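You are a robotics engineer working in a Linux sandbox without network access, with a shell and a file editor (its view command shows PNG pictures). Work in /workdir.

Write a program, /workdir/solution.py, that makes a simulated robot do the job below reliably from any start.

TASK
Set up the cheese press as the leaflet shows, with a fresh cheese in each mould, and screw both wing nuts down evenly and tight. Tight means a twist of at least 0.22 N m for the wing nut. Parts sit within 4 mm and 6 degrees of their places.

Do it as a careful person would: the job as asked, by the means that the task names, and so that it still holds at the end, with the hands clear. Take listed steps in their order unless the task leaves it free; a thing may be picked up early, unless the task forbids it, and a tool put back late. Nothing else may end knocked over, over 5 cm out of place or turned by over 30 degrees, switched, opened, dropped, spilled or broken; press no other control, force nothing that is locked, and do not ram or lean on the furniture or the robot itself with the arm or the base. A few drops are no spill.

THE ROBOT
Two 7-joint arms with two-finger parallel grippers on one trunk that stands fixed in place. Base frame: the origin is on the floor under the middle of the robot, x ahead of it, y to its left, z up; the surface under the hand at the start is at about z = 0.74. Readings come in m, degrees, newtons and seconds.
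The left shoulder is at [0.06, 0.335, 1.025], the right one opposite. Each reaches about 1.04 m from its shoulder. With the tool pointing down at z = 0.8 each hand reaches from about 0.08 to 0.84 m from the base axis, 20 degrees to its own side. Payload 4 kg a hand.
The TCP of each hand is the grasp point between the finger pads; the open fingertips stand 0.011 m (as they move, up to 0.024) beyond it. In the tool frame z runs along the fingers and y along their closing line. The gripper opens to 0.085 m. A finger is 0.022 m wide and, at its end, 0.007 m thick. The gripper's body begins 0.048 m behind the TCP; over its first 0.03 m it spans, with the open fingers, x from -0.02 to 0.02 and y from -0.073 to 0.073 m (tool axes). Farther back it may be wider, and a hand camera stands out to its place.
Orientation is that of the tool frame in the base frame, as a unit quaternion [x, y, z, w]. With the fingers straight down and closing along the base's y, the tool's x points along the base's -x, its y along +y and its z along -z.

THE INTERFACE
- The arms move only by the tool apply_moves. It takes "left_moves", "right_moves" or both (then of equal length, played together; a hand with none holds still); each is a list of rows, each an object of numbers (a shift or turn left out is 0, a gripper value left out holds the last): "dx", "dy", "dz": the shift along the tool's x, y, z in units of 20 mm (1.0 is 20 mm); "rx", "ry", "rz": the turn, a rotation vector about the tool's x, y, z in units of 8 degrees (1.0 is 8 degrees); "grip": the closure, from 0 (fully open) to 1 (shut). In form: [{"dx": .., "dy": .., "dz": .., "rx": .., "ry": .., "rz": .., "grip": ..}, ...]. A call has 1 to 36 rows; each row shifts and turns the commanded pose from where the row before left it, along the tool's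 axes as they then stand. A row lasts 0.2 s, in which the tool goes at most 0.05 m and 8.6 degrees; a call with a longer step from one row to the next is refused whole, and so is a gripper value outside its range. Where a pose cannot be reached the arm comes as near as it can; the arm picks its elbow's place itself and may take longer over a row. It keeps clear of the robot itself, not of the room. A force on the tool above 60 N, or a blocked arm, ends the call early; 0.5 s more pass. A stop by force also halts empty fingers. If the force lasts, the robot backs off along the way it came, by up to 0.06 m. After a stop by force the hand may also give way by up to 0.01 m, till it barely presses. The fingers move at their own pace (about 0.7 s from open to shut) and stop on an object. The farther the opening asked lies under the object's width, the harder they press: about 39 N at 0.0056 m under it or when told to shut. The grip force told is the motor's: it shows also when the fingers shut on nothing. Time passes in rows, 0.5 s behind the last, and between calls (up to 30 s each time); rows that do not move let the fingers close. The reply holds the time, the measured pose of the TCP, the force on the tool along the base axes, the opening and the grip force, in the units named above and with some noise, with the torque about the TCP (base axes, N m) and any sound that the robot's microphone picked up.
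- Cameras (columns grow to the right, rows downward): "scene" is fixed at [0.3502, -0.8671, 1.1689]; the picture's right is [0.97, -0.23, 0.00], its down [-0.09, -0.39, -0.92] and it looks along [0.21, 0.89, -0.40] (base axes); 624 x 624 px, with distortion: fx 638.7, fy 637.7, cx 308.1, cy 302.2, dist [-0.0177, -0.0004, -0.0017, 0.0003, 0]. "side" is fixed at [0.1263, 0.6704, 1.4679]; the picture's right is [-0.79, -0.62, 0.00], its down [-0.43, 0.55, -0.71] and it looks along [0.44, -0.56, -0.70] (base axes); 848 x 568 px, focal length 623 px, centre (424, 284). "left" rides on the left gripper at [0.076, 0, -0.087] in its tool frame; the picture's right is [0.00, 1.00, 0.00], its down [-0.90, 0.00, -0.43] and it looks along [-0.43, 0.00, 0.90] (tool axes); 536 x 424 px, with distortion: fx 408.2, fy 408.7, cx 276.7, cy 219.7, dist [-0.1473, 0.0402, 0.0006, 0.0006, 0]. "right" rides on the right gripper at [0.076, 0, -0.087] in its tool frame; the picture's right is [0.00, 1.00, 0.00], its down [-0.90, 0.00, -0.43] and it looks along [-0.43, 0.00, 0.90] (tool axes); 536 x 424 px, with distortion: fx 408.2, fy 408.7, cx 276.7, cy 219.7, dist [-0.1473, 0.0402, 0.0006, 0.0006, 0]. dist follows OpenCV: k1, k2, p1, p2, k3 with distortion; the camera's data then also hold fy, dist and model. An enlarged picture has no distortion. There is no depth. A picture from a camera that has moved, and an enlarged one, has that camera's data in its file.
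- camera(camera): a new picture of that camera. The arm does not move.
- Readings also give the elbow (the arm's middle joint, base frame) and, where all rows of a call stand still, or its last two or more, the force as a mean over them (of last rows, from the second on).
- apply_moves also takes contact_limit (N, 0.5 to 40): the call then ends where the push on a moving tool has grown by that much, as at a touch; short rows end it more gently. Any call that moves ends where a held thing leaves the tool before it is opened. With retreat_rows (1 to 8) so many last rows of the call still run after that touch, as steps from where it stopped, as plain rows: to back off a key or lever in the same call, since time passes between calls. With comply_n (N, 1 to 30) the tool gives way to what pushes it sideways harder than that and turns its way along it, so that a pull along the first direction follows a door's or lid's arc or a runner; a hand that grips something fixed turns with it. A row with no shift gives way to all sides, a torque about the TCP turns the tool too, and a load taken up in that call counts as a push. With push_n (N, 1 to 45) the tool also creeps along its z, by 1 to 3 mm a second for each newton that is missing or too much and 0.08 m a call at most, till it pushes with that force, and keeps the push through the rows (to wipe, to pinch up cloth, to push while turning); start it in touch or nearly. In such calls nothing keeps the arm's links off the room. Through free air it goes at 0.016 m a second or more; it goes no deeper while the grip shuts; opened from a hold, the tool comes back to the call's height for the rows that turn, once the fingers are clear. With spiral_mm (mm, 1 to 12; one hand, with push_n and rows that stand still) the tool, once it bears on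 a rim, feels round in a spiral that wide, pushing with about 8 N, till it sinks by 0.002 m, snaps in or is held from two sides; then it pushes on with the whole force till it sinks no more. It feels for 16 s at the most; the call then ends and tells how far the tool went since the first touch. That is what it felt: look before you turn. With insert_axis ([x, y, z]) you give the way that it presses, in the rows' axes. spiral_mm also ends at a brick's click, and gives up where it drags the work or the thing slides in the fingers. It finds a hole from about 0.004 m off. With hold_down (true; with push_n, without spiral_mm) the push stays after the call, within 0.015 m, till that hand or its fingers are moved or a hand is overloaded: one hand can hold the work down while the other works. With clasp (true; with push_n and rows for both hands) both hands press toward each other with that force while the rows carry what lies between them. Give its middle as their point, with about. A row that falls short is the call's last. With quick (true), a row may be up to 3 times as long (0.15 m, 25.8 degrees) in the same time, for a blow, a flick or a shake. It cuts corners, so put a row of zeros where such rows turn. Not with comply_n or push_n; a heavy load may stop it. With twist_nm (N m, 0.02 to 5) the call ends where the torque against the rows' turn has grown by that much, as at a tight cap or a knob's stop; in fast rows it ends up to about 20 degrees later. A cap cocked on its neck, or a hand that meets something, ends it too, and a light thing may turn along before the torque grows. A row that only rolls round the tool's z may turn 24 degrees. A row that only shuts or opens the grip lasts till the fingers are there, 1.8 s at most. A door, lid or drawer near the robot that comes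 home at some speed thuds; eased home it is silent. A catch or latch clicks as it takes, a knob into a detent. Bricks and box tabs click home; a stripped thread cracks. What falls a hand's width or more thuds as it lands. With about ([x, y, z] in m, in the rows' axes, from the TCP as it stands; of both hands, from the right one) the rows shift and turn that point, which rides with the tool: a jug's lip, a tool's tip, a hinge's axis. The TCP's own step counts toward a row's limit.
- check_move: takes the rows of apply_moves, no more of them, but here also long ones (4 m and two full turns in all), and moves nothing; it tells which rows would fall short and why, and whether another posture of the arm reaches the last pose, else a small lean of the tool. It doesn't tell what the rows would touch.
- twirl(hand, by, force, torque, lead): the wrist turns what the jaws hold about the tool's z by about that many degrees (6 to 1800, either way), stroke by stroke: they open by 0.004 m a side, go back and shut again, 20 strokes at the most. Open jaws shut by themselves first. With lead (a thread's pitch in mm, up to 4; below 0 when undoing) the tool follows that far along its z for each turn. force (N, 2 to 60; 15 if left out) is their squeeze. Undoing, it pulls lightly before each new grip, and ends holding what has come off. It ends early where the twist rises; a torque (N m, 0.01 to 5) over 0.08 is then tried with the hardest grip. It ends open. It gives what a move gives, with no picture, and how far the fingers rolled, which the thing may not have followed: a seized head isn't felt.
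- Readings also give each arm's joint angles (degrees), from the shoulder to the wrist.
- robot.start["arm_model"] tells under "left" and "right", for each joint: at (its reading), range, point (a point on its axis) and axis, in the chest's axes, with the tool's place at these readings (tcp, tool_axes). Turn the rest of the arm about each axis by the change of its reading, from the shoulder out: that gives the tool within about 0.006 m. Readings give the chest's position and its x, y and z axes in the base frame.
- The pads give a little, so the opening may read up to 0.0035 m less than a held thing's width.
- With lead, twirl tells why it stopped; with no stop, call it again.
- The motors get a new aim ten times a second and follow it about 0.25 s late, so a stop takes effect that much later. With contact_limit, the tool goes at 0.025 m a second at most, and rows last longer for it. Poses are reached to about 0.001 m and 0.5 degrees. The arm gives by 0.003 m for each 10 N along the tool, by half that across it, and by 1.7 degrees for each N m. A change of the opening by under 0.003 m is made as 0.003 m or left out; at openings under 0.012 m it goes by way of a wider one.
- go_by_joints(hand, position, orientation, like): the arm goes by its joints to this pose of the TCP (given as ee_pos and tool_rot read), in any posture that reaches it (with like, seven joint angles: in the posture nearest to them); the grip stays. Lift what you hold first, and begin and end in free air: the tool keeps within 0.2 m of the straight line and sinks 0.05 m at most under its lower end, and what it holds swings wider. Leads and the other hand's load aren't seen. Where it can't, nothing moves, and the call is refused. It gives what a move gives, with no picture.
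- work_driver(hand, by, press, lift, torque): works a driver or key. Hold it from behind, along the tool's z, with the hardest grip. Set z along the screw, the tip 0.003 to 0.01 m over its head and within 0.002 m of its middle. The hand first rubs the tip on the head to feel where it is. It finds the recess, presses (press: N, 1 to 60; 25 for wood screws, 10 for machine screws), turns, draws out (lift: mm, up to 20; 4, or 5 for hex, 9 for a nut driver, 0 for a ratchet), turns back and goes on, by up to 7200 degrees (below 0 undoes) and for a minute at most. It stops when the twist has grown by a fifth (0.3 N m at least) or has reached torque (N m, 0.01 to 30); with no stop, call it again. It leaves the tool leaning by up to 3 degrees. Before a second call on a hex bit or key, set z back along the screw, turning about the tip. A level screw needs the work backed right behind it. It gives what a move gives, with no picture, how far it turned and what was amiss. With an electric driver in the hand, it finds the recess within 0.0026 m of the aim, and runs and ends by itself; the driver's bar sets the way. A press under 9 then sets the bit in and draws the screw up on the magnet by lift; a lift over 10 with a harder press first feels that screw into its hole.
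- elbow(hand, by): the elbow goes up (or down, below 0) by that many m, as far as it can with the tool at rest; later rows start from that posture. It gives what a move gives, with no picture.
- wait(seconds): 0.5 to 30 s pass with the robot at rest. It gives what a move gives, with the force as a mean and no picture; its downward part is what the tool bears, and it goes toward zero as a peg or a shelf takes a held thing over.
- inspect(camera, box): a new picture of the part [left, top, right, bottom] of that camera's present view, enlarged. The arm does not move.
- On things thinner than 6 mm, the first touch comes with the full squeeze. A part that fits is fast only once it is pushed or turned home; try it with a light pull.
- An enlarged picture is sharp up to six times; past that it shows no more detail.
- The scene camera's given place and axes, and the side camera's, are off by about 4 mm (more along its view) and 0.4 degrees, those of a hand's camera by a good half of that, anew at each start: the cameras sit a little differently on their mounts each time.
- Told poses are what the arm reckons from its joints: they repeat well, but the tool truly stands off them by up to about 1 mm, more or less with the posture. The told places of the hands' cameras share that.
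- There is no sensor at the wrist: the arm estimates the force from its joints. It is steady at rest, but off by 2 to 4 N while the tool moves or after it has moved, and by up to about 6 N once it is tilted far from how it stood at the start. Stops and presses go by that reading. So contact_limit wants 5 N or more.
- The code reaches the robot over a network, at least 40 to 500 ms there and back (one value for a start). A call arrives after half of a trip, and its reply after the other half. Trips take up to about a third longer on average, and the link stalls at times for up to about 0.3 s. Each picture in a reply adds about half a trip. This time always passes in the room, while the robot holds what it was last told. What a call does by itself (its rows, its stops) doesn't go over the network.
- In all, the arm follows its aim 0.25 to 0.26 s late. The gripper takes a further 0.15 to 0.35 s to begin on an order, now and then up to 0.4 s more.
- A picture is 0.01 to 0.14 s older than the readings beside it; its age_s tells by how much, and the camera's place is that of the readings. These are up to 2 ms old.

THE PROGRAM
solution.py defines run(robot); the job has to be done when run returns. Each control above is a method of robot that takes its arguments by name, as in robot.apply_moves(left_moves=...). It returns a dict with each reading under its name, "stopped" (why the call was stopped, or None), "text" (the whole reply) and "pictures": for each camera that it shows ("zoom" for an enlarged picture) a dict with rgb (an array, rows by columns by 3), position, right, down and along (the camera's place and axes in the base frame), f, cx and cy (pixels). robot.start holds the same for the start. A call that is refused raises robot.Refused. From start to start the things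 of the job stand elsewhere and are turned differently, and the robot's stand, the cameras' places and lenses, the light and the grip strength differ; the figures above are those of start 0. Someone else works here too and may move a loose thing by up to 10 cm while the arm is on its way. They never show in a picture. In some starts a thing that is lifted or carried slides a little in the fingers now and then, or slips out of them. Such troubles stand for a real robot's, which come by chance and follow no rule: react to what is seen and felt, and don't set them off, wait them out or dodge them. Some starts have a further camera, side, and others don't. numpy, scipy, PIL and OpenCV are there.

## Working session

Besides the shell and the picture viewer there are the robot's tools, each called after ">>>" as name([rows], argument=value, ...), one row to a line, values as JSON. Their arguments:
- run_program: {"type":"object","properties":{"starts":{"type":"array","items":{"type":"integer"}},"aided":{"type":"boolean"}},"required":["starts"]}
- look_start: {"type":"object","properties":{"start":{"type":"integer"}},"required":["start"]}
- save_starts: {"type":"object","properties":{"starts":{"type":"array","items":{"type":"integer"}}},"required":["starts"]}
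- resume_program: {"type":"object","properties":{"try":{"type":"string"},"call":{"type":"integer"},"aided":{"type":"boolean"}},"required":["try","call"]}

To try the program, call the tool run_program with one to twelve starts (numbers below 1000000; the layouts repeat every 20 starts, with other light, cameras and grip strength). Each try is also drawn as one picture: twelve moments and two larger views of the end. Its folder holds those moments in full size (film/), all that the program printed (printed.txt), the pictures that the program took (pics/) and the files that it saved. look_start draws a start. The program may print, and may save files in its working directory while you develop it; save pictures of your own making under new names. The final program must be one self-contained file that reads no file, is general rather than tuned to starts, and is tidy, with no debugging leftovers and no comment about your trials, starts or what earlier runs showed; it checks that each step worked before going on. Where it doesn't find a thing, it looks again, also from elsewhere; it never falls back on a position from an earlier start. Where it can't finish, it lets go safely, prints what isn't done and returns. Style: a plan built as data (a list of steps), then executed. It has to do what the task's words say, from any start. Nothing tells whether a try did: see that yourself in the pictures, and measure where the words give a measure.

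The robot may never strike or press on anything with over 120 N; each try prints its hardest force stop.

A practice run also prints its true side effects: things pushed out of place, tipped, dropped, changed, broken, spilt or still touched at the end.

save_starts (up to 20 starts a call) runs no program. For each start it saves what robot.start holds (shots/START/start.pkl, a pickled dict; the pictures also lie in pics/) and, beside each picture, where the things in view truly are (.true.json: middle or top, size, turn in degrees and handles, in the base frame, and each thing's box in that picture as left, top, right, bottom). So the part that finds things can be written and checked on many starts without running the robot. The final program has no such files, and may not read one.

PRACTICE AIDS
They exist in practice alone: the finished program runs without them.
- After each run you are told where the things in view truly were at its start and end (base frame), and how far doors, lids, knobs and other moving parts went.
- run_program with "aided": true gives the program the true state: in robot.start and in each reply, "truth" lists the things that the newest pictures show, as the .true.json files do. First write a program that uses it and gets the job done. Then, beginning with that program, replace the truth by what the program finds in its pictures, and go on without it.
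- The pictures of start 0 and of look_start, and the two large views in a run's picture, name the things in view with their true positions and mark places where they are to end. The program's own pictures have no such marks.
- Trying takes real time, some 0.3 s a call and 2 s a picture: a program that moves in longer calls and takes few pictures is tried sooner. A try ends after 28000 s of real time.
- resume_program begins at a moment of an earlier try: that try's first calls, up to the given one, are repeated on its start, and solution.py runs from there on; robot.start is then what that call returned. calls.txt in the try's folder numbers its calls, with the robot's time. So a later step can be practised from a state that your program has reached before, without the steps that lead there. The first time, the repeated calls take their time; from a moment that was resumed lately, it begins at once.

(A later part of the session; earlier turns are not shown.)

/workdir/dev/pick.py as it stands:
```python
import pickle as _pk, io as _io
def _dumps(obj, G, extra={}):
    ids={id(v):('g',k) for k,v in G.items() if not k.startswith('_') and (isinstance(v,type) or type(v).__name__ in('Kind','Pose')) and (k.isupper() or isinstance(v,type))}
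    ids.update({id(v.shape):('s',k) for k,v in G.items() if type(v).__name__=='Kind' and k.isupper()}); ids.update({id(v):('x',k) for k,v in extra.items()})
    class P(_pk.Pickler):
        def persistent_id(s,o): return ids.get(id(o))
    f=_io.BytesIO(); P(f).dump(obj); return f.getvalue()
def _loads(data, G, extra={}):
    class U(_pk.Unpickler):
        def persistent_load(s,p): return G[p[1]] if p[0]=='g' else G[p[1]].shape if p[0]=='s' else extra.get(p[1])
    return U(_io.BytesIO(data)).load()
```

```bash
cd /workdir; cat src/e_room*; cat src/b_parts*
```

```text
# ------------------------------------------------------------------------------------ the room

STOCK = [BASE, LEAFLET, BAR, PAN, BOARD] + 2 * [MOULD, CHEESE, FOLLOWER, PUSHER, WASHER, NUT]
CELL = 0.004
# The heights over the table of the faces on which a part may lie, and with those between them.
LEVELS = [height * MM for height in (0, 26, 38, 82, 88, 94, 124, 144)]
LIFTS = sorted(LEVELS + [height * MM for height in (13, 52, 67, 109, 155)])
CORNER, FAR_CORNER = np.array([0.15, -0.68]), np.array([1.1, 0.68])

Find = namedtuple("Find", "merit pose rest awry")


class Thing:
    """A thing on the table; its pose is None while it is not known or the thing is in a hand.
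    After a fall it may lie awry: on anything, and only roughly as in its rest."""

    def __init__(self, kind, pose=None, rest=UPRIGHT):
        self.kind, self.pose, self.rest = kind, pose, rest
        self.fitted, self.awry, self.last_seen = False, False, None

    @property
    def skin(self):
        return self.pose(self.kind.shape.skin)

    @property
    def middle(self):
        return self.pose(self.kind.shape.middle)

    def lose(self, near=None):
        self.last_seen, self.pose = self.pose.p if near is None else near, None
        self.fitted = self.awry = False

    def assume(self, find):
        self.pose, self.rest, self.awry = find.pose, find.rest, False
        if find.awry:
            self.lie_awry(find.pose)

    def lie_awry(self, pose):
        """Notes a pose with the rest that is nearest to it, in which the part's x axis is the level one."""
        rests = [rest for rest in (*self.kind.rests, *self.kind.tumbles) if rest is not ON_POST]
        self.rest, self.awry = min(rests, key=lambda rest: abs(rest.tilt - pose.tilt)), True
        tipped = Pose(pose.p, spin(Z, bearing(pose.R[:, 2]) - 90) @ spin(X, -pose.tilt))
        self.pose = pose if not self.rest.tilt else likest(self.kind, pose, tipped) if self.kind.period else tipped


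def look_alikes(period, pose, rest=UPRIGHT):
    """The poses in which a part looks the same as in this one."""
    return [pose] if rest.tilt else [pose @ Pose(R=spin(Z, yaw)) for yaw in range(0, 360, period or 15)]


def likest(kind, pose, model, rest=UPRIGHT):
    return max(look_alikes(kind.period, pose, rest), key=lambda alike: np.trace(alike.R.T @ model.R))


def levelled(pose, rest):
    """The pose without any lean, or without any roll about its own axis for a part that lies."""
    if not rest.tilt:
        return Pose.flat(*pose.p, pose.yaw)
    hub = pose(rest.local(rest.p[2] * Z))
    return Pose.flat(*(hub - rest.p[2] * Z), bearing(pose.R[:, 2]) - 90) @ rest


def cells(points):
    return np.round((points[..., :2].clip(CORNER, FAR_CORNER - CELL) - CORNER) / CELL).astype(np.int32)


def footprints(clouds):
    """A floor plan with each cloud's convex outline filled in."""
    plan = np.zeros(cells(FAR_CORNER)[::-1] + 1, np.uint8)
    for cloud in clouds:
        cv2.fillConvexPoly(plan, cv2.convexHull(cells(cloud)), 1)
    return plan


def plan_values(plan, points):
    at = cells(points)
    return plan[at[..., 1], at[..., 0]]


class Room:
    """What is known of the things on the table."""

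    def __init__(self):
        self.things = [Thing(kind) for kind in STOCK]
        self.base, self.washer_rest = self.things[0], Thing(REST)
        self.press = []
        self.add_to_press(self.base)
        self.table, self.sides = np.zeros((0, 3)), (0.0, 0.0)

    def known(self, without=()):
        return [thing for thing in (*self.things, self.washer_rest) if thing.pose and thing not in without]

    def loose(self, kind):
        return [thing for thing in self.things if thing.kind is kind and not thing.fitted]

    def nearest(self, kind, point):
        return min((part for part in self.press if part.kind is kind), key=lambda part: norm(part.pose.p - point))

    def part(self, kind, side):
        """The press's part of this kind on the left (1) or right (-1)."""
        return self.nearest(kind, self.base.pose(side * ROD * X))

    def screens(self, target=None):
        """What may hide the target; the base does not hide its own rods."""
        without = [target, self.base] if target and target.kind is ROD_END else [target]
        return [(thing.kind.shape, thing.pose) for thing in self.known(without)]

    def obstacles(self, without=()):
        return Obstacles([thing.skin for thing in self.known(without)], self.sides)

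    def add_rods(self):
        self.base.pose = likest(BASE, self.base.pose, Pose(R=spin(Z, 90)))
        for side in (-1, 1):
            self.add_to_press(Thing(ROD_END, self.base.pose @ Pose((side * ROD, 0, ROD_TOP))))

    def add_to_press(self, thing):
        thing.fitted = True
        self.press.append(thing)

    def place(self, thing, pose):
        """Notes a thing's pose; the press moves as a whole, and the washers' rest with a washer on it."""
        move = pose @ thing.pose.inverse()
        if thing.fitted and thing.kind is NUT:
            far_rod = 2 * self.base.pose.p - thing.pose.p
            swing = wrap(bearing(pose.p - far_rod) - bearing(thing.pose.p - far_rod))
            move = Pose(pose.p - thing.pose.p).turned(swing * Z, pose.p)
        if thing.fitted:
            for part in self.press:
                part.pose = move @ part.pose
        elif thing.rest is ON_POST and self.washer_rest.pose and norm(pose.p - thing.pose.p) > 0.003:
            self.washer_rest.pose = move @ self.washer_rest.pose
        thing.pose = pose

    def taken(self):
        return footprints(thing.skin for thing in self.known([self.washer_rest]))

    def take_stock(self, views, wanted, least, gloom):
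        """Searches views from above for the wanted things, which must not be known at present."""
        chart, finds = Chart(views, CORNER, FAR_CORNER, gloom), []
        free = 1 - plan_values(self.taken(), chart.grid)
        for kind in dict.fromkeys(thing.kind for thing in wanted):
            for rest in kind.rests:
                for score, guess in chart.search(kind, rest, 2 * STOCK.count(kind) + 1, free=free):
                    if score > 0.1:
                        found = fit(views, kind.shape, guess, on_table(kind, rest, 0.006, 6), self.screens())
                        finds.append((np.sqrt(score * found.quality), kind, rest, found.pose))
        for score, kind, rest, pose in sorted(finds, key=lambda find: -find[0]):
            missing = [thing for thing in wanted if thing.kind is kind and not thing.pose]
            if missing and score > least and plan_values(self.taken(), pose(kind.shape.skin)).mean() < 0.3:
                missing[0].pose, missing[0].rest = pose, rest
        posts = [thing.pose.p for thing in self.loose(WASHER) if thing.pose and thing.rest is ON_POST]
        if len(posts) == 2 and norm(posts[0] - posts[1]) < 0.06:
            self.washer_rest.pose = Pose.flat(*np.mean(posts, 0)[:2], TABLE, bearing(posts[0] - posts[1]))
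        self.note_table()

    def whereabouts(self, views, thing, near, reach, heights=(0, 0), gloom=1):
        """Where views suggest that a lost thing lies, in any way and about so high over the table; best first."""
        kind, count, reach = thing.kind, 3 + int(5 * reach), reach + thing.kind.shape.size.max() / 2
        chart = Chart(views, np.maximum(near[:2] - reach, CORNER), np.minimum(near[:2] + reach, FAR_CORNER), gloom)
        lifts = [lift for lift in LIFTS if heights[0] - 0.005 < lift < heights[1] + 0.005]
        guesses = [(score if self.sides[0] < guess.p[1] < self.sides[1] else score / 2, guess, rest, lift in LEVELS)
                   for rest in (*kind.rests, *kind.tumbles) for lift in (lifts[:1] if rest is ON_POST else lifts)
                   for score, guess in chart.search(kind, rest, count, lift)
                   if score and self.may_lie(thing, guess, 0.011)]
        finds = []
        for score, guess, rest, on_a_face in sorted(guesses, key=lambda guess: -guess[0])[:15 + 2 * count]:
            trials = [(guess, anyhow(kind, guess, 0.008, 14), 1.0, True)]
            if on_a_face and rest in kind.rests:
                trials += [(guess, on_table(kind, rest, 0.006, 6), 1.1, False)]
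            elif on_a_face and 89 < rest.tilt < 115 and not kind.period:
                turned = [guess.turned(yaw * Z, guess(kind.shape.middle)) for yaw in range(0, 360, 90)]
                trials += [(pose, on_table(kind, rest, 0.006, 22), 1.1, True) for pose in turned]
            for pose, free, weight, awry in trials:
                found = fit(views, kind.shape, pose, free, self.screens())
                match = found.quality * min(1, found.seen / len(views) / 0.4)
                if self.may_lie(thing, found.pose):
                    finds.append(Find(weight * np.cbrt(score * match ** 2), found.pose, rest, awry))
        return sorted(finds, key=lambda find: -find.merit)

    def may_lie(self, thing, pose, leeway=0.005):
        """Whether a thing could lie there: on something, and not in anything."""
        shape = thing.kind.shape
        skin, middle = pose(shape.skin), pose(shape.middle)
        gap = skin[:, 2].min() - TABLE
        for other in self.known([thing]):
            if other.kind is thing.kind and norm(other.middle - middle) < max(0.025, 0.9 * shape.size.min()):
                return False
            gap = min(gap, shape.distance(pose.local(other.skin)), other.kind.shape.distance(other.pose.local(skin)))
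        return abs(gap) < leeway

    def note_table(self):
        """All between the places where parts have been seen is table; furniture may stand close beside that."""
        points = np.vstack([self.table] + [thing.skin for thing in self.known() if thing.kind is not LEAFLET])
        if len(points):
            right = points[:, 1].min() - (0.02 if len(self.table) else 0.09)
            self.sides = min(self.sides[0], right), max(self.sides[1], points[:, 1].max() + 0.02)
            self.table = points[cv2.convexHull(points[:, :2].astype(np.float32), returnPoints=False).ravel()]

    def free_table(self, without=()):
        """A floor plan of how far each place on the table is from the nearest thing."""
        things = footprints(thing.skin for thing in self.known(without))
        return cv2.distanceTransform(1 - things, cv2.DIST_L2, 3) * CELL * footprints([self.table])

    def detour(self, line):
        """The bend that keeps a load over free table and away from the rods, as far as that is worth it."""
        gaps, rods = self.free_table(), self.base.pose(RODS)

        def risk(bend):
            points = line + bend
            by_rod = norm(points[:, None, :2] - rods[:, :2]).min(1) < 0.09
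            risks = 1 + 3 * (plan_values(gaps, points) < 0.025) + 4 * by_rod + 99 * (points[:, 0] < 0.27)
            return risks[1:] @ norm(np.diff(points, axis=0))

        bulges = itertools.product(np.arange(-4, 3) * 0.04, np.arange(-2, 3) * 0.04, [0])
        return min((np.outer(4 * SHARES * (1 - SHARES), bulge) for bulge in bulges), key=risk)

    def free_spots(self, thing, rest):
        """Lists of poses in which the thing could be set down, one list for each place, the best place first."""
        gaps, skin = self.free_table([thing]), thing.kind.shape.skin[::3]
        period = 360 if rest.tilt else thing.kind.period
        spots = []
        for x, y in itertools.product(np.arange(0.28, 0.7, 0.025), np.arange(-0.35, 0.36, 0.05)):
            poses = [Pose.flat(x, y, TABLE, yaw) @ rest for yaw in range(0, period or 1, 30)]
            rooms = [plan_values(gaps, pose(skin)).min() for pose in poses]
            if max(rooms) > 0.012:
                merit = min(max(rooms), 0.07) - 0.08 * np.hypot(x - 0.42, y)
                spots.append((merit, [pose for pose, room in zip(poses, rooms) if room > 0.012]))
        return [poses for _, poses in sorted(spots, key=lambda spot: -spot[0])]


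class Obstacles:
    """Points that a hand has to keep clear of, with the table and whatever stands to both sides of the parts."""

    def __init__(self, clouds, sides):
        self.points, self.sides = np.vstack([np.zeros((0, 3))] + clouds).T.astype(np.float32, order="C"), sides

    def gaps(self, tool, boxes, floor=TABLE):
        """For each box riding on the tool, how far it is from the nearest obstacle."""
        centres, halves = (boxes[:, 1] + boxes[:, 0]) / 2, (boxes[:, 1] - boxes[:, 0]) / 2
        lows, highs = (tool(centres) + sign * halves @ np.abs(tool.R.T) for sign in (-1, 1))
        beside = np.minimum(lows[:, 1] - self.sides[0], self.sides[1] - highs[:, 1])
        gaps = np.minimum(lows[:, 2] - floor, np.maximum(beside, lows[:, 2] - TABLE - 0.24))
        near = ((self.points > lows.min(0)[:, None] - 0.035) & (self.points < highs.max(0)[:, None] + 0.035)).all(0)
        if near.any():
            x, y, z = (np.abs(along - centre[:, None]) - half[:, None]
                       for along, centre, half in zip(tool.local(self.points[:, near].T).T, centres.T, halves.T))
            gaps = np.minimum(gaps, np.maximum(np.maximum(x, y), z).min(1))
        return gaps

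    def allow(self, tool, opening):
        """Whether a pose that has strayed from a planned one still leaves the hand some room."""
        return (self.gaps(tool, hand_boxes(opening)) > BOX_MARGINS / 3).all()

    def squeeze(self, tool, opening):
        """How cramped the empty hand is at a pose; infinite if it may touch something."""
        spare = self.gaps(tool, hand_boxes(opening)) - BOX_MARGINS
        return np.inf if spare.min() < 0 else 0.5 * ((1 - spare / 0.012).clip(0) ** 2)[::2].sum()


# --------------------------------------------------------------------------------------- parts

STACK, ROD = 0.046, 0.115
RODS = np.outer((-1, 1), ROD * X)
ROD_TOP = 0.158
WING = [(7.5, 2), (18, 5), (24, 14), (23, 22), (16, 23), (7.5, 11.6)]
THREAD_PITCH = 0.00125


def base_shape():
    shape = Shape(5).block(290, 136, 0, 26)
    shape.spacing = 2.5
    for at in itertools.product((-55, 55), (-54, 54)):
        shape.block(28, 10, 24, 34, 0.7, at)
    for side in (-1, 1):
        shape.block(10, 36, 24, 34, 0.7, (side * 97.5, 0))
        shape.drum(7, 26, 33, top=0, foot=0, side=0, at=(side * 115, 0))
        shape.drum(4, 33, 157, top=0, foot=0, side=0.6, at=(side * 115, 0)).ring(3, 158, 1.0, (side * 115, 0))
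    return shape


def pan_shape():
    shape = Shape(4).prism(rectangle(182, 94), 1, 3, top=0, foot=0.3)
    for side in (-1, 1):
        shape.prism(rectangle(182, 2, (0, side * 46)), 3, 19, top=0, foot=0)
        shape.prism(rectangle(2, 90, (side * 90, 0)), 3, 19, top=0, foot=0)
    return shape.loop(rectangle(182, 94), 19).loop(rectangle(178, 90), 19, 0.6).loop(rectangle(178, 90), 3, 0.6)


def board_shape():
    shape = Shape(3.5).prism(rectangle(173, 85), 0, 8)
    for x in (-46, 46):
        shape.drum(35, 8, 13, top=0.8, foot=0.4, side=0, bore=32, at=(x, 0))
        shape.ring(32, 13, 0.8, (x, 0)).ring(32, 8, 0.4, (x, 0))
    return shape.drum(7, 8, 35, top=0.5, foot=0.3, side=0.5).ring(6, 36, 0.5)


def bar_shape():
    shape = Shape(4).prism(rectangle(276, 34), 0, 20)
    shape.spacing = 1.3
    return shape.hole(5.2, 20, (-115, 0)).hole(5.2, 20, (115, 0))


def nut_shape():
    shape = Shape(1.3).drum(9, 0, 10.6, bore=4.2, foot=0.7).ring(4.2, 10.6)
    for side in (-1, 1):
        shape.prism(np.array(WING) * (side, 1), -2, 2, top=1, foot=1, pose=Pose(R=spin(X, 90)))
    return shape


def rest_shape():
    shape = Shape(2.5).block(92, 44, 0, 8)
    for x in (-25, 25):
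        shape.drum(8.5, 8, 17, top=0, foot=0, side=0, at=(x, 0)).drum(3, 17, 22, top=0.6, foot=0, side=0, at=(x, 0))
    return shape


def leaflet_shape():
    shape = Shape(7).line((-210, 0, 1), (210, 0, 1))
    card = Pose(R=spin(X, 63))
    shape.prism(rectangle(420, 297, (0, 148.5)), -2, 0, top=0, foot=0, pose=card)
    for x in (-210, 210):
        shape.line((x, 0, 0), (x, 297, 0), 1.0, card)
    return shape


# How a part's frame sits over the table in the ways that it may rest. A nut may lie on its hub with
# its wings level, or have rolled onto one wing tip, or have slumped onto both.
UPRIGHT = Pose()
ON_POST = Pose((0, 0, 0.017))
NUT_LYING = Pose((0, -0.011, 0.009), spin(X, -90))
NUT_ROLLED = Pose(NUT_LYING.p, NUT_LYING.R)
NUT_SLUMPED = Pose((0, -0.0096, 0.013), spin(X, -119.5))

# A colour is brightness, red over green and green over blue, in logs and relative to the table.
Colour = namedtuple("Colour", "mean spread spots")


class Kind:
    """A sort of thing. Its period is the turn after which it looks the same, or 0 if it is round; its rests
    are how it is laid out, and its tumbles how else it may lie after a fall."""

    def __init__(self, name, shape, period, colours=(), rests=(UPRIGHT,), tilts=()):
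        self.name, self.shape, self.period, self.colours, self.rests = name, shape, period, colours, rests
        self.tumbles = [self.tipped(tilt) for tilt in tilts]

    def tipped(self, tilt):
        R = spin(X, -tilt)
        return Pose((0, -(R @ self.shape.middle)[1], -(self.shape.skin @ R[2]).min()), R)


def spots_round(radius, z, at=(0, 0)):
    return [(at[0] + radius * np.cos(a), at[1] + radius * np.sin(a), z) for a in np.arange(8) * np.pi / 4]


def spots_over(xs, ys, z):
    return list(itertools.product(xs, ys, [z]))


ORANGE = (0.14, 0.135, 0.16), (0.25, 0.06, 0.11)
DARK_WOOD = (-0.45, 0.19, 0.0), (0.3, 0.1, 0.17)
BLACK = (-1.9, 0.35, 0.1), (0.6, 0.4, 0.5)
WHITE = (0.6, -0.2, -0.28), (0.45, 0.1, 0.12)
BRASS = (-0.25, 0.13, 1.2), (0.95, 0.17, 0.58)
BARE_TABLE = (-0.1, 0.02, 0.02), (0.4, 0.09, 0.1)

BASE = Kind("base", base_shape(), 180, [
    Colour(*ORANGE, spots_over((-130, -80, -30, 30, 80, 130), (-55, -30, 30, 55), 26)),
    Colour(*DARK_WOOD, spots_over((-55, 55), (-54, 54), 34) + spots_over((-97.5, 97.5), (0,), 34))])
PAN = Kind("whey pan", pan_shape(), 180, [
    Colour((0.4, -0.15, -0.27), (0.6, 0.17, 0.15), spots_over((-75, -40, 0, 40, 75), (-30, 0, 30), 4))])
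BOARD = Kind("draining board", board_shape(), 180, [
    Colour((0.48, -0.02, 0.01), (0.25, 0.07, 0.09), spots_over((-78, -46, -18, 18, 46, 78), (-35, -5, 5, 35), 8))])
MOULD = Kind("mould", Shape(2.5).drum(30, 0, 50, bore=27.6).ring(27.6, 50).ring(27.6, 0, 0.4), 0, [
    Colour((0.5, -0.2, -0.28), (0.55, 0.12, 0.15), spots_round(27.5, 50))], tilts=(30, 60, 90))
CHEESE = Kind("cheese", Shape(2.5).drum(25.5, 2, 42, top=0.6).drum(23, 42, 44, foot=0, side=0), 0, [
    Colour((0.7, -0.13, 0.04), (0.25, 0.08, 0.11), spots_round(17, 44) + spots_round(7, 44))], tilts=(30, 60, 90))
FOLLOWER = Kind("follower", Shape(2).drum(26, 0, 12).drum(8, 12, 29, top=0.5).ring(6, 31, 2.0), 0, [
    Colour((0.42, 0.0, 0.05), (0.2, 0.05, 0.08), spots_round(19, 12)), Colour(*BARE_TABLE, spots_round(36, 0))],
    tilts=(30, 60, 90, 112, 135, 160))
PUSHER = Kind("pusher block", Shape(2).drum(19, 0, 30, bore=9.5).ring(9.5, 30), 0, [
    Colour(*DARK_WOOD, spots_round(14, 30)), Colour(*BLACK, spots_round(3, 30)),
    Colour(*BARE_TABLE, spots_round(34, 0))], tilts=(30, 60, 90))
BAR = Kind("crossbar", bar_shape(), 180, [
    Colour(*ORANGE, spots_over((-130, -90, -45, 0, 45, 90, 130), (-9, 9), 20)),
    Colour((-1.2, 0.3, 0.3), (0.8, 0.4, 0.5), spots_over((-115, 115), (0,), 20))], tilts=(90,))
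WASHER = Kind("washer", Shape(1.3).drum(14, 0, 4, bore=4.5).ring(4.5, 4), 0, [
    Colour((0.4, -0.16, -0.26), (0.65, 0.17, 0.14), spots_round(9, 4))], (ON_POST, UPRIGHT), (30, 60))
NUT = Kind("wing nut", nut_shape(), 180, [
    Colour(*BRASS, spots_over((-18, 18), (0,), 15) + spots_over((-14, -7, 7, 14), (0,), 8.5))],
    (NUT_LYING, NUT_SLUMPED, UPRIGHT))
REST = Kind("washer rest", rest_shape(), 180)
LEAFLET = Kind("leaflet", leaflet_shape(), 360, [
    Colour(*WHITE, spots_over(range(-200, 201, 25), (6,), 4)),
    Colour(*BARE_TABLE, spots_over((-225, 225), (5, 10), 4) + spots_over((-150, -50, 50, 150), (-10,), 4))])
ROD_END = Kind("rod", Shape(0.8).drum(4, -28, -1, top=0.3, foot=0, side=0.5).ring(3, 0), 0)


# ------------------------------------------------------------------------------- the hand's body

FULL_OPENING = 0.0853
PAD_HALF = 0.011
WRIST = 0.3094


def fingertip(opening):
    """How far the fingertips stand beyond the TCP."""
    return np.sqrt(0.057 ** 2 - max(opening / 2 - 0.0063, 0) ** 2) - 0.033


def hand_boxes(opening):
    """Boxes (lowest and highest corner, tool frame) that cover the hand; the first two are the pads."""
    half, tip = opening / 2, fingertip(opening)
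    fingers = [((-PAD_HALF, half, tip - 0.0375), (PAD_HALF, half + 0.007, tip)),
               ((-0.008, half + 0.007, tip - 0.041), (0.008, half + 0.0135, tip - 0.007)),
               ((-0.019, half, -0.048), (0.019, half + 0.029, tip - 0.039)),
               ((-0.019, 0.0, -0.1), (0.019, 0.063 + 0.26 * half, -0.045))]
    boxes = []
    for low, high in fingers:
        boxes += [(low, high), ((low[0], -high[1], low[2]), (high[0], -low[1], high[2]))]
    return np.array(boxes + [((-0.038, -0.038, -0.135), (0.038, 0.038, -0.078)),
                             ((-0.054, -0.018, -0.125), (-0.03, 0.018, -0.081)),
                             ((0.03, -0.016, -0.12), (0.099, 0.016, -0.082)),
                             ((-0.046, -0.046, -0.172), (0.078, 0.046, -0.133)),
                             ((-0.048, -0.048, -0.35), (0.048, 0.048, -0.17))])


BOX_MARGINS = np.array([1, 1, 1.5, 1.5, 3, 3, 5, 5, 6, 6, 7, 10, 18]) * MM


def finger_shape(opening):
    """The fingers as they block the hand camera's view."""
    shape = Shape(1)
    for low, high in hand_boxes(opening)[:8]:
        outline = rectangle(*(high - low + 0.0016)[:2], (high + low)[:2] / 2)
        shape.solids.append(Prism(outline, low[2], high[2] + 0.0008, Pose()))
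    return shape


def pad_strips(opening):
    """The light strips on the pads' sides that face the camera."""
    shape, half, tip = Shape(1.2), opening / MM / 2, fingertip(opening) / MM
    for side in (-1, 1):
        inner, outer = side * (half + 1.4), side * (half + 6.5)
        outline = (inner, 3.2), (outer, 3.2), (outer, 37.2), (inner, 37.2)
        corners = [(11.2, y, tip - back) for y, back in outline]
        for a, b, weight in zip(corners, np.roll(corners, -1, 0), (4, 1, 4, 1)):
            shape.line(a, b, weight)
    return shape
```

```bash
cd /workdir; cat src/c_vision*; cat dev/fits.py; cat dev/build.py; cat /tmp/k4.py /tmp/k5.py
```

```text
# -------------------------------------------------------------------------------------- vision

Fit = namedtuple("Fit", "pose quality seen doubt")


def freedom(shifts=(), turns=(), lever=(0, 0, 0)):
    """The ways a pose may be off, each at its full range: shifts, and turns about a point lever behind it."""
    rows = [(*shift, 0, 0, 0) for shift in shifts] + [(*np.cross(np.radians(turn), lever), *turn) for turn in turns]
    return np.array(rows, float)


def displaced(pose, twist):
    return pose.turned(twist[3:]).shifted(twist[:3])


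def motions(free, levers):
    return free[:, None, :3] + np.cross(np.radians(free[:, None, 3:]), levers)


def doubt_of(shape, pose, free, firmness):
    """How far the shape's edges may be off, in the mean."""
    moves = motions(free, shape.edges[:, :3] @ pose.R.T)
    metric = np.einsum("inc,jnc->ij", moves, moves) / moves.shape[1]
    return np.sqrt(np.trace(np.linalg.solve(firmness + 3 * np.eye(len(free)), metric)))


def sample(image, pixels):
    shape = pixels.shape[:-1]
    pixels = pixels.astype(np.float32).reshape(shape[0], -1, 2)
    values = cv2.remap(image, pixels, None, cv2.INTER_LINEAR, borderMode=cv2.BORDER_REPLICATE)
    return values.reshape(shape + image.shape[2:])


def edge_field(image, floor):
    """Each pixel's edge as a vector at twice the angle of its normal, near unit length where it is clear."""
    dx, dy = (cv2.Sobel(image, -1, *order) / 8 for order in ((1, 0), (0, 1)))
    xx, yy, xy = (dx * dx).sum(2), (dy * dy).sum(2), (dx * dy).sum(2)
    return np.dstack([xx - yy, 2 * xy]) / (xx + yy + floor ** 2)[..., None]


def doubled(normals):
    return np.c_[normals[:, 0] ** 2 - normals[:, 1] ** 2, 2 * normals[:, 0] * normals[:, 1]]


def camera_pose(picture):
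    u, _, v = np.linalg.svd(np.c_[picture["right"], picture["down"], picture["along"]])
    return Pose(picture["position"], u @ v)


class Sight:
    """What the camera of a picture can see from a pose; screens are the (shape, pose) pairs in its way."""

    def __init__(self, picture, camera, screens=()):
        self.camera, self.screens = camera, list(screens)
        self.focal = np.array([picture["f"], picture.get("fy", picture["f"])])
        self.centre = np.array([picture["cx"], picture["cy"]]) - 0.5
        self.lens = picture.get("dist", np.zeros(5))
        self.size = np.array(picture["rgb"].shape[1::-1])

    def project(self, points):
        local = self.camera.local(points)
        flat = (local[..., :2] / np.maximum(local[..., 2:], 0.01)).clip(-1.3, 1.3)
        x, y = flat[..., 0], flat[..., 1]
        square = x * x + y * y
        k1, k2, p1, p2, k3 = self.lens
        bent = flat * (1 + square * (k1 + square * (k2 + square * k3)))[..., None]
        bent += np.stack([2 * p1 * x * y + p2 * (square + 2 * x * x), p1 * (square + 2 * y * y) + 2 * p2 * x * y], -1)
        return bent * self.focal + self.centre

    def framed(self, pixels, margin=4):
        return ((pixels > margin) & (pixels < self.size - 1 - margin)).all(-1)

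    def shows(self, points, screens=()):
        shown = self.framed(self.project(points))
        for shape, pose in [*self.screens, *screens]:
            if not shown.any():
                break
            ends, eye = pose.local(points[shown]), pose.local(self.camera.p)
            if shape.may_hide(ends, eye):
                shown[shown] = shape.depth_inside(ends, eye) < 0.0008
        return shown


class View(Sight):
    """A sight with its picture."""

    def __init__(self, picture, camera, screens=()):
        super().__init__(picture, camera, screens)
        self.rgb = cv2.GaussianBlur(picture["rgb"].astype(np.float32), (0, 0), 0.8)
        self.image = np.log(self.rgb + 40)
        self.floor = max(0.02, 3 * np.median(norm(cv2.Sobel(self.image, -1, 1, 0) / 8)))
        self.field = edge_field(self.image, 1.5 * self.floor)

    def colours(self):
        """The picture in the terms of a Colour: the many brown pixels give the table's own."""
        logs = np.log(self.rgb + 8)
        colours = np.dstack([logs.mean(2), -np.diff(logs, axis=2)])
        brown = ((colours > (3.9, 0.08, 0.12)) & (colours < (5.4, 0.38, 0.55))).all(2)
        return colours - (np.median(colours[brown], 0) if brown.any() else 0)


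def likeness(colours, colour, gloom):
    """From 0 to 1, how well colours match, allowing for the darker, warmer light in the shade.
    The greater the gloom, the deeper the shade may be."""
    spread = np.sqrt(gloom) * np.array(colour.spread)
    off, shade = (colours - colour.mean) / spread, gloom ** 1.5 * np.array([-0.25, 0.1, 0.12]) / spread
    distance = (off ** 2).sum(-1) - (off @ shade) ** 2 / (1 + shade @ shade)
    return (1 + distance / 6) ** -3.0


class Trace:
    """The visible edges of a posed shape in one view, and how they move in it with the pose."""

    def __init__(self, view, shape, pose, free, screens):
        points, tangents, weights = shape.outline(pose.local(view.camera.p))
        points, tangents = pose(points), tangents @ pose.R.T
        shown = view.shows(points, [(shape, pose), *screens])
        self.view, self.points, self.tangents, self.weights = view, points[shown], tangents[shown], weights[shown]
        self.origin, self.free = pose, free
        self.slack = np.hypot(0.7, 0.00025 * view.focal[0] / max(norm(view.camera.p - pose.p), 0.08))
        self.place(pose)

    def place(self, pose):
        move = pose @ self.origin.inverse()
        points, project = move(self.points), self.view.project
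        self.pixels = project(points)
        self.along = unit(project(points + self.tangents @ move.R.T * 1e-4) - self.pixels)
        self.normals = self.along[:, ::-1] * (1, -1)
        self.flow = (project(points + 0.01 * motions(self.free, points - pose.p)) - self.pixels) / 0.01
        self.slopes = (self.flow * self.normals).sum(2).T

    def firmness(self, shares=1.0):
        return (self.slopes.T * self.weights * shares) @ self.slopes / (3 * self.slack ** 2)

    def vote(self, steps, blur):
        """For each trial step in the free ways, the weight of the edges that land on an edge of the picture."""
        field = cv2.GaussianBlur(self.view.field, (0, 0), blur)
        keep = slice(None, None, len(self.weights) // 250 + 1)
        pixels = self.pixels[keep] + np.tensordot(steps, self.flow[:, keep], 1)
        return (sample(field, pixels) * doubled(self.normals[keep])).sum(2) @ self.weights[keep] * keep.step

    def match(self, window):
        """The distance in pixels from each edge to the nearest clear one in the picture, and how clear that is."""
        offsets = np.arange(-2 * window - 1, 2 * window + 1.1, 0.5)
        across = self.pixels[:, None] + offsets[:, None] * self.normals[:, None]
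        profile = sum(sample(self.view.image, across + t * self.along[:, None]) for t in (-2, -1, 0, 1, 2)) / 5
        step = norm(profile[:, 2:] - profile[:, :-2])
        left, middle, right = step[:, :-2], step[:, 1:-1], step[:, 2:]
        clear = middle ** 2 / (middle ** 2 + self.view.floor ** 2) * ((middle >= left) & (middle > right))
        clear *= np.sqrt(middle / (middle.max(1, keepdims=True) + 1e-9))
        best = (clear * np.exp(-0.5 * (offsets[2:-2] / window) ** 2)).argmax(1)
        at = np.arange(len(best)), best
        fraction = (left[at] - right[at]) / np.minimum(left[at] - 2 * middle[at] + right[at], -1e-9) / 2
        return offsets[2:-2][best] + 0.5 * fraction.clip(-1, 1), clear[at]


def trial_steps(slopes, weights):
    """A grid over the free ways, dense where they move the edges much, and its spacing in pixels."""
    strengths, ways = np.linalg.eigh((slopes.T * weights) @ slopes / weights.sum())
    spans, spacing = np.sqrt(strengths.clip(0)), 1.0
    while np.prod(2 * np.round(spans / spacing) + 1) > 4000:
        spacing *= 1.2
    counts = np.round(spans / spacing).astype(int)
    axes = [np.arange(-n, n + 1) / max(n, 1) for n in counts]
    return np.stack(np.meshgrid(*axes), -1).reshape(-1, len(axes)) @ ways.T, spacing


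def settle(views, shape, guess, free, screens, step, window):
    """Draws the shape's edges onto the pictures' edges, from the guess moved by step."""
    traces = [Trace(view, shape, displaced(guess, step @ free), free, screens) for view in views]
    traces = [trace for trace in traces if len(trace.weights)]
    if not traces:
        return Fit(guess, 0.0, 0.0, np.inf)
    for narrowing in (1.0, 0.7, 0.5, 0.3, 0.0, 0.0, 0.0):
        firmness, pull, hits = 0.0, -3.0 * step, 0.0
        for trace in traces:
            trace.place(displaced(guess, step @ free))
            width = max(trace.slack, narrowing * window)
            gaps, clear = trace.match(width + 0.5)
            shares = clear / (1 + (gaps / width / 1.5) ** 2) ** 2
            firmness += trace.firmness(shares)
            pull += (trace.slopes.T * trace.weights * shares) @ gaps / (3 * trace.slack ** 2)
            hits += (trace.weights * clear) @ np.exp(-0.5 * (gaps / trace.slack) ** 2)
        step = step + np.linalg.solve(firmness + 3 * np.eye(len(free)), pull)
    seen = sum(trace.weights.sum() for trace in traces)
    return Fit(displaced(guess, step @ free), hits / (seen + 3), seen / shape.edges[:, 6].sum(),
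               doubt_of(shape, guess, free, firmness))


def fit(views, shape, guess, free, screens=()):
    """The pose near the guess at which the shape's edges best match the views."""
    traces = [Trace(view, shape, guess, free, screens) for view in views]
    traces = [trace for trace in traces if len(trace.weights) > 5]
    if not traces:
        return Fit(guess, 0.0, 0.0, np.inf)
    steps, spacing = trial_steps(np.vstack([t.slopes for t in traces]), np.hstack([t.weights for t in traces]))
    votes = sum(trace.vote(steps, 0.6 * spacing) for trace in traces)
    views = [trace.view for trace in traces]
    fits = [settle(views, shape, guess, free, screens, 0 * steps[0], 3.0)]
    for _ in range(3):
        step = steps[votes.argmax()]
        fits.append(settle(views, shape, guess, free, screens, step, 1.5 * spacing + 1))
        votes[np.abs((steps - step) @ traces[0].slopes.T).mean(1) < spacing + 1] = -np.inf
    return max(fits, key=lambda found: found.quality)


def on_table(kind, rest, shift, turn):
    """The freedom of a part that rests on something level."""
    return freedom([shift * X, shift * Y], [turn * Z] if kind.period or rest.tilt else [])


def anyhow(kind, pose, shift, turn):
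    """The freedom of a part that lies on anything and at any tilt."""
    axes = pose.R.T[:3 if kind.period else 2]
    return freedom(shift * np.eye(3), turn * axes, -pose.R @ kind.shape.middle)


class Chart:
    """Pictures from above, redrawn on level planes, in which parts are searched all over."""

    CELL = 0.0025

    def __init__(self, views, low, high, gloom):
        self.views, self.gloom = views, gloom
        axes = [np.arange(a, b, self.CELL) for a, b in zip(low, high)]
        self.grid = np.stack(np.meshgrid(*axes), -1)
        self.layers, self.planes = [], {}
        for view in views:
            u, v = np.meshgrid(*(np.arange(0, n, 4) for n in view.size))
            rays = np.dstack([(np.dstack([u, v]) - view.centre) / view.focal, np.ones(u.shape)]).reshape(-1, 3)
            ends = view.camera(rays * 0.25)
            free = view.shows(ends).reshape(u.shape) | ~view.framed(view.project(ends)).reshape(u.shape)
            free = cv2.resize(cv2.erode(free.astype(np.float32), np.ones((5, 5))), tuple(map(int, view.size)))
            self.layers.append(np.dstack([cv2.GaussianBlur(view.image, (0, 0), 0.6), view.colours(), free]))

    def plane(self, z):
        """The edge field, the colours and what is seen at all, for things at height z."""
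        if z not in self.planes:
            points = np.dstack([self.grid, np.full(self.grid.shape[:2], TABLE + z)])
            total = np.zeros(self.grid.shape[:2] + (6,), np.float32)
            for view, layer in zip(self.views, self.layers):
                pixels = view.project(points)
                inside = view.framed(pixels)
                if inside.any():
                    box = np.ix_(*(np.flatnonzero(inside.any(axis)) for axis in (1, 0)))
                    drawn = np.dstack([sample(part.copy(), pixels[box]) for part in (layer[..., :3], layer[..., 3:])])
                    weight = inside[box] * drawn[..., 6] / (0.1 + norm((pixels[box] - view.centre) / view.focal) ** 2)
                    field = edge_field(drawn[..., :3].copy(), 2.2 * view.floor)
                    total[box] += np.dstack([field, drawn[..., 3:6], np.ones(weight.shape)]) * weight[..., None]
            mean = total[..., :5] / np.maximum(total[..., 5:], 1e-6)
            self.planes[z] = cv2.GaussianBlur(mean[..., :2], (0, 0), 0.7), mean[..., 2:], total[..., 5] > 0.1
        return self.planes[z]

    def gather(self, image, points, values):
        """At each cell, the sum over the points of their values times the image at their offset."""
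        cells = np.round(points[:, :2] / self.CELL).astype(int)
        reach = np.abs(cells).max(0)
        stamp = np.zeros((2 * reach[1] + 1, 2 * reach[0] + 1, values.shape[1]), np.float32)
        np.add.at(stamp, tuple((cells + reach).T[::-1]), values)
        padded = cv2.copyMakeBorder(image, *map(int, reach[[1, 1, 0, 0]]), cv2.BORDER_CONSTANT)
        return cv2.matchTemplate(padded, stamp, cv2.TM_CCORR)

    def tints(self, kind, rest, raised):
        """The spots of a part's colours, each with the likeness to that colour at their height."""
        patches = [(colour, raised(np.array(colour.spots) * MM)) for colour in kind.colours]
        if rest in kind.tumbles:
            skin = raised(kind.shape.skin)
            patches = [(kind.colours[0], skin[skin[:, 2] >= np.quantile(skin[:, 2], 0.8)])]
        for colour, spots in patches[:1] if raised.p[2] > rest.p[2] else patches:
            _, colours, known = self.plane(np.round(spots[:, 2].mean() / 0.004) * 0.004)
            yield (likeness(colours, colour, self.gloom) * known).astype(np.float32), spots

    def search(self, kind, rest, count, lift=0.0, free=1):
        """Places where the kind may rest in this way, so high over the table, with their scores."""
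        tints = list(self.tints(kind, rest, rest.shifted(lift * Z)))
        rest = rest.shifted(lift * Z)
        points, tangents, weights = kind.shape.outline(rest.local(Z))
        shown = kind.shape.depth_inside(points, rest.local(Z)) < 0.0008
        points, tangents = rest(points), tangents @ rest.R.T
        shown &= (np.abs(tangents[:, 2]) < 0.6) & (weights >= 0.5) & (points[:, 2] < lift + 0.07)
        points, tangents, weights = points[shown], tangents[shown], weights[shown] / weights[shown].sum()
        heights = np.round(points[:, 2] / 0.004) * 0.004
        radius = norm(points[:, :2]).max()
        period = 360 if rest.tilt else kind.period
        yaws = np.arange(0, period, np.degrees(2.4 * self.CELL / radius)) if period else [0.0]
        if kind is LEAFLET:
            yaws = np.arange(-120, -59, 2.0)
        best, best_yaw = np.zeros(self.grid.shape[:2]), np.zeros(self.grid.shape[:2])
        for yaw in yaws:
            turn = Pose(R=spin(Z, yaw))
            stamps = -doubled(unit(turn(tangents)[:, :2])) * weights[:, None]
            edges = sum(self.gather(self.plane(z)[0], turn(points[heights == z]), stamps[heights == z])
                        for z in np.unique(heights))
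            tones = [self.gather(image, turn(spots), np.full((len(spots), 1), 1 / len(spots)))
                     for image, spots in tints]
            score = free * edges * np.prod(np.add(tones, 0.02), 0) ** (1 / len(tones))
            best_yaw[score > best] = yaw
            best = np.maximum(best, score)
        found = []
        for _ in range(count):
            cell = np.unravel_index(best.argmax(), best.shape)
            found.append((best[cell], Pose.flat(*self.grid[cell], TABLE, best_yaw[cell]) @ rest))
            best[norm(self.grid - self.grid[cell]) < min(radius, 0.03)] = 0
        return found
exec(open('/workdir/dev/load.py').read()); exec(open('/workdir/dev/pick.py').read())
from PIL import Image
def fits(run):
    f=open(f'/workdir/runs/{run}/fits.pkl','rb'); out=[]
    files=[x for x in sorted(glob.glob(f'/workdir/runs/{run}/pics/*.png'),key=lambda x:int(x.split('/')[-1].split('_')[0])) if '/000_' not in x]
    metas=[json.load(open(x[:-4]+'.json')) for x in files]
    while True:
        try: d=_loads(pickle.load(f),globals())
        except EOFError: break
        d['n']=d['pic'][0]; d['run']=run; d['file']=next((x for x,j in zip(files,metas) if list(j['position'])==list(d['pic'][2]['position']) and j['age_s']==d['pic'][2]['age_s'] and list(j['along'])==list(d['pic'][2]['along'])),None)
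        k=[k for k in list(KIND.values())+[ROD_END] if k.shape is d['shape']]; d['kind']=k[0] if k else None; out.append(d)
    return out
def viewof(d):
    pic=dict(d['pic'][2],rgb=np.array(Image.open(d['file']).convert('RGB')))
    return View(pic,d['camera'],d['vscreens'])
def crop(d,items,half=60,k=6,at=None,both=True):
    v=viewof(d); c=v.project(d['fit'].pose(d['shape'].bounds.mean(0)) if at is None else at).astype(int).clip(half,v.size-half)
    raw=np.array(Image.open(d['file']).convert('RGB'))[:,:,::-1]; raw=cv2.resize(raw,None,fx=k,fy=k,interpolation=cv2.INTER_CUBIC)
    im=draw(v,items,k,raw.copy()); s=np.s_[(c[1]-half)*k:(c[1]+half)*k,(c[0]-half)*k:(c[0]+half)*k]
    return [raw[s],im[s]] if both else [im[s]]
import sys, glob, base64, zlib
src=''.join(open(f).read() for f in sorted(glob.glob('/workdir/src/*.py')))
a=dict(x.split('=') for x in sys.argv[1:] if '=' in x)
if 'final' not in sys.argv:
    resume={}
    for item in filter(None,a.get('resume','').split(',')):
        run,call=item.split(':'); line=[l for l in open(f'/workdir/runs/{run}/calls.txt') if l.split()[0]==call][0]
        resume[float(line.split()[1])]=(int(call),base64.b64encode(zlib.compress(open(f'/workdir/runs/{run}/state_{call}.pkl','rb').read())))
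    src+='\n'+open('/workdir/dev/pick.py').read()+open('/workdir/dev/footer.py').read()+'_STOP=%s\n_RESUME=%r\n'%(a.get('stop',99),resume)
    if 'extra' in a: src+=open(a['extra']).read()
compile(src,'s','exec'); open('/workdir/solution.py','w').write(src)
exec(open('/workdir/dev/fits.py').read())
import collections
out=[]
runs=sorted(x.split('/')[-1] for x in glob.glob('/workdir/runs/0[34][813]_*') if x.split('/')[-1][:3] in('038','041','043'))[int(sys.argv[1])::2]
for run in runs:
    try: F=[d for d in fits(run) if d['who']=='locate' and d['file'] and d['kind'] in (PAN,BASE,BOARD,BAR,MOULD)]
    except Exception as e: print(run,'err',e); continue
    seen=set()
    for d in F:
        if (d['n'],d['kind']) in seen or d['guess'].tilt>5: continue
        seen.add((d['n'],d['kind'])); v=viewof(d); s=d['shape']; t=d['truth']
        ray=unit(d['guess'](s.middle)-v.camera.p); along=v.camera.R[:,2]
        row=dict(run=run,n=d['n'],kind=d['kind'].name,held=len(d['vscreens'])>1,guess=d['guess'](s.middle),truth=np.array(t['centre']) if t else None,along=along)
        for name,free in (('plain',d['free']),('z',np.vstack([d['free'],freedom([0.002*along])]))):
            r=fit([v],s,d['guess'],free,d['screens']); row[name]=(r.quality,r.pose(s.middle),r.doubt,r.seen)
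        out.append(row)
pickle.dump(out,open('/tmp/k4_%s.pkl'%sys.argv[1],'wb'))
import pickle,numpy as np
np.set_printoptions(precision=1,suppress=True)
R=sum([pickle.load(open('/tmp/k4_%d.pkl'%i,'rb')) for i in (0,1)],[])
for r in R:
    p=r['z'][1]; dz=p[2]-r['guess'][2]; r['dz']=dz; r['zb']=p-r['along']*dz/r['along'][2]
for kind in sorted({r['kind'] for r in R}):
  for held in (False,True):
    c=[r for r in R if r['kind']==kind and r['held']==held and r['truth'] is not None and np.linalg.norm((r['guess']-r['truth'])[:2])<.008]
    if not c: continue
    e=lambda f:np.array([np.linalg.norm((f(r)-r['truth'])[:2])*1000 for r in c])
    st=lambda x:'mean %.2f p90 %.2f max %.1f'%(x.mean(),np.quantile(x,.9),x.max())
    print(kind,held,len(c),'| plain',st(e(lambda r:r['plain'][1])),'| z',st(e(lambda r:r['z'][1])),'| zback',st(e(lambda r:r['zb'])),'| q %.2f %.2f'%(np.mean([r['plain'][0] for r in c]),np.mean([r['z'][0] for r in c])),'dz %.1f+-%.1f'%(1000*np.mean([r['dz'] for r in c]),1000*np.std([r['dz'] for r in c])))
for r in R:
    if np.linalg.norm((r['zb']-r['plain'][1])[:2])>.002: print(r['run'],r['n'],r['kind'],r['held'],'q %.2f %.2f'%(r['plain'][0],r['z'][0]),'dz %.1f'%(r['dz']*1000),'moved',(r['plain'][1]-r['guess'])[:2]*1000,(r['zb']-r['guess'])[:2]*1000,'true',(r['truth']-r['guess'])[:2]*1000 if r['truth'] is not None else '')
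```

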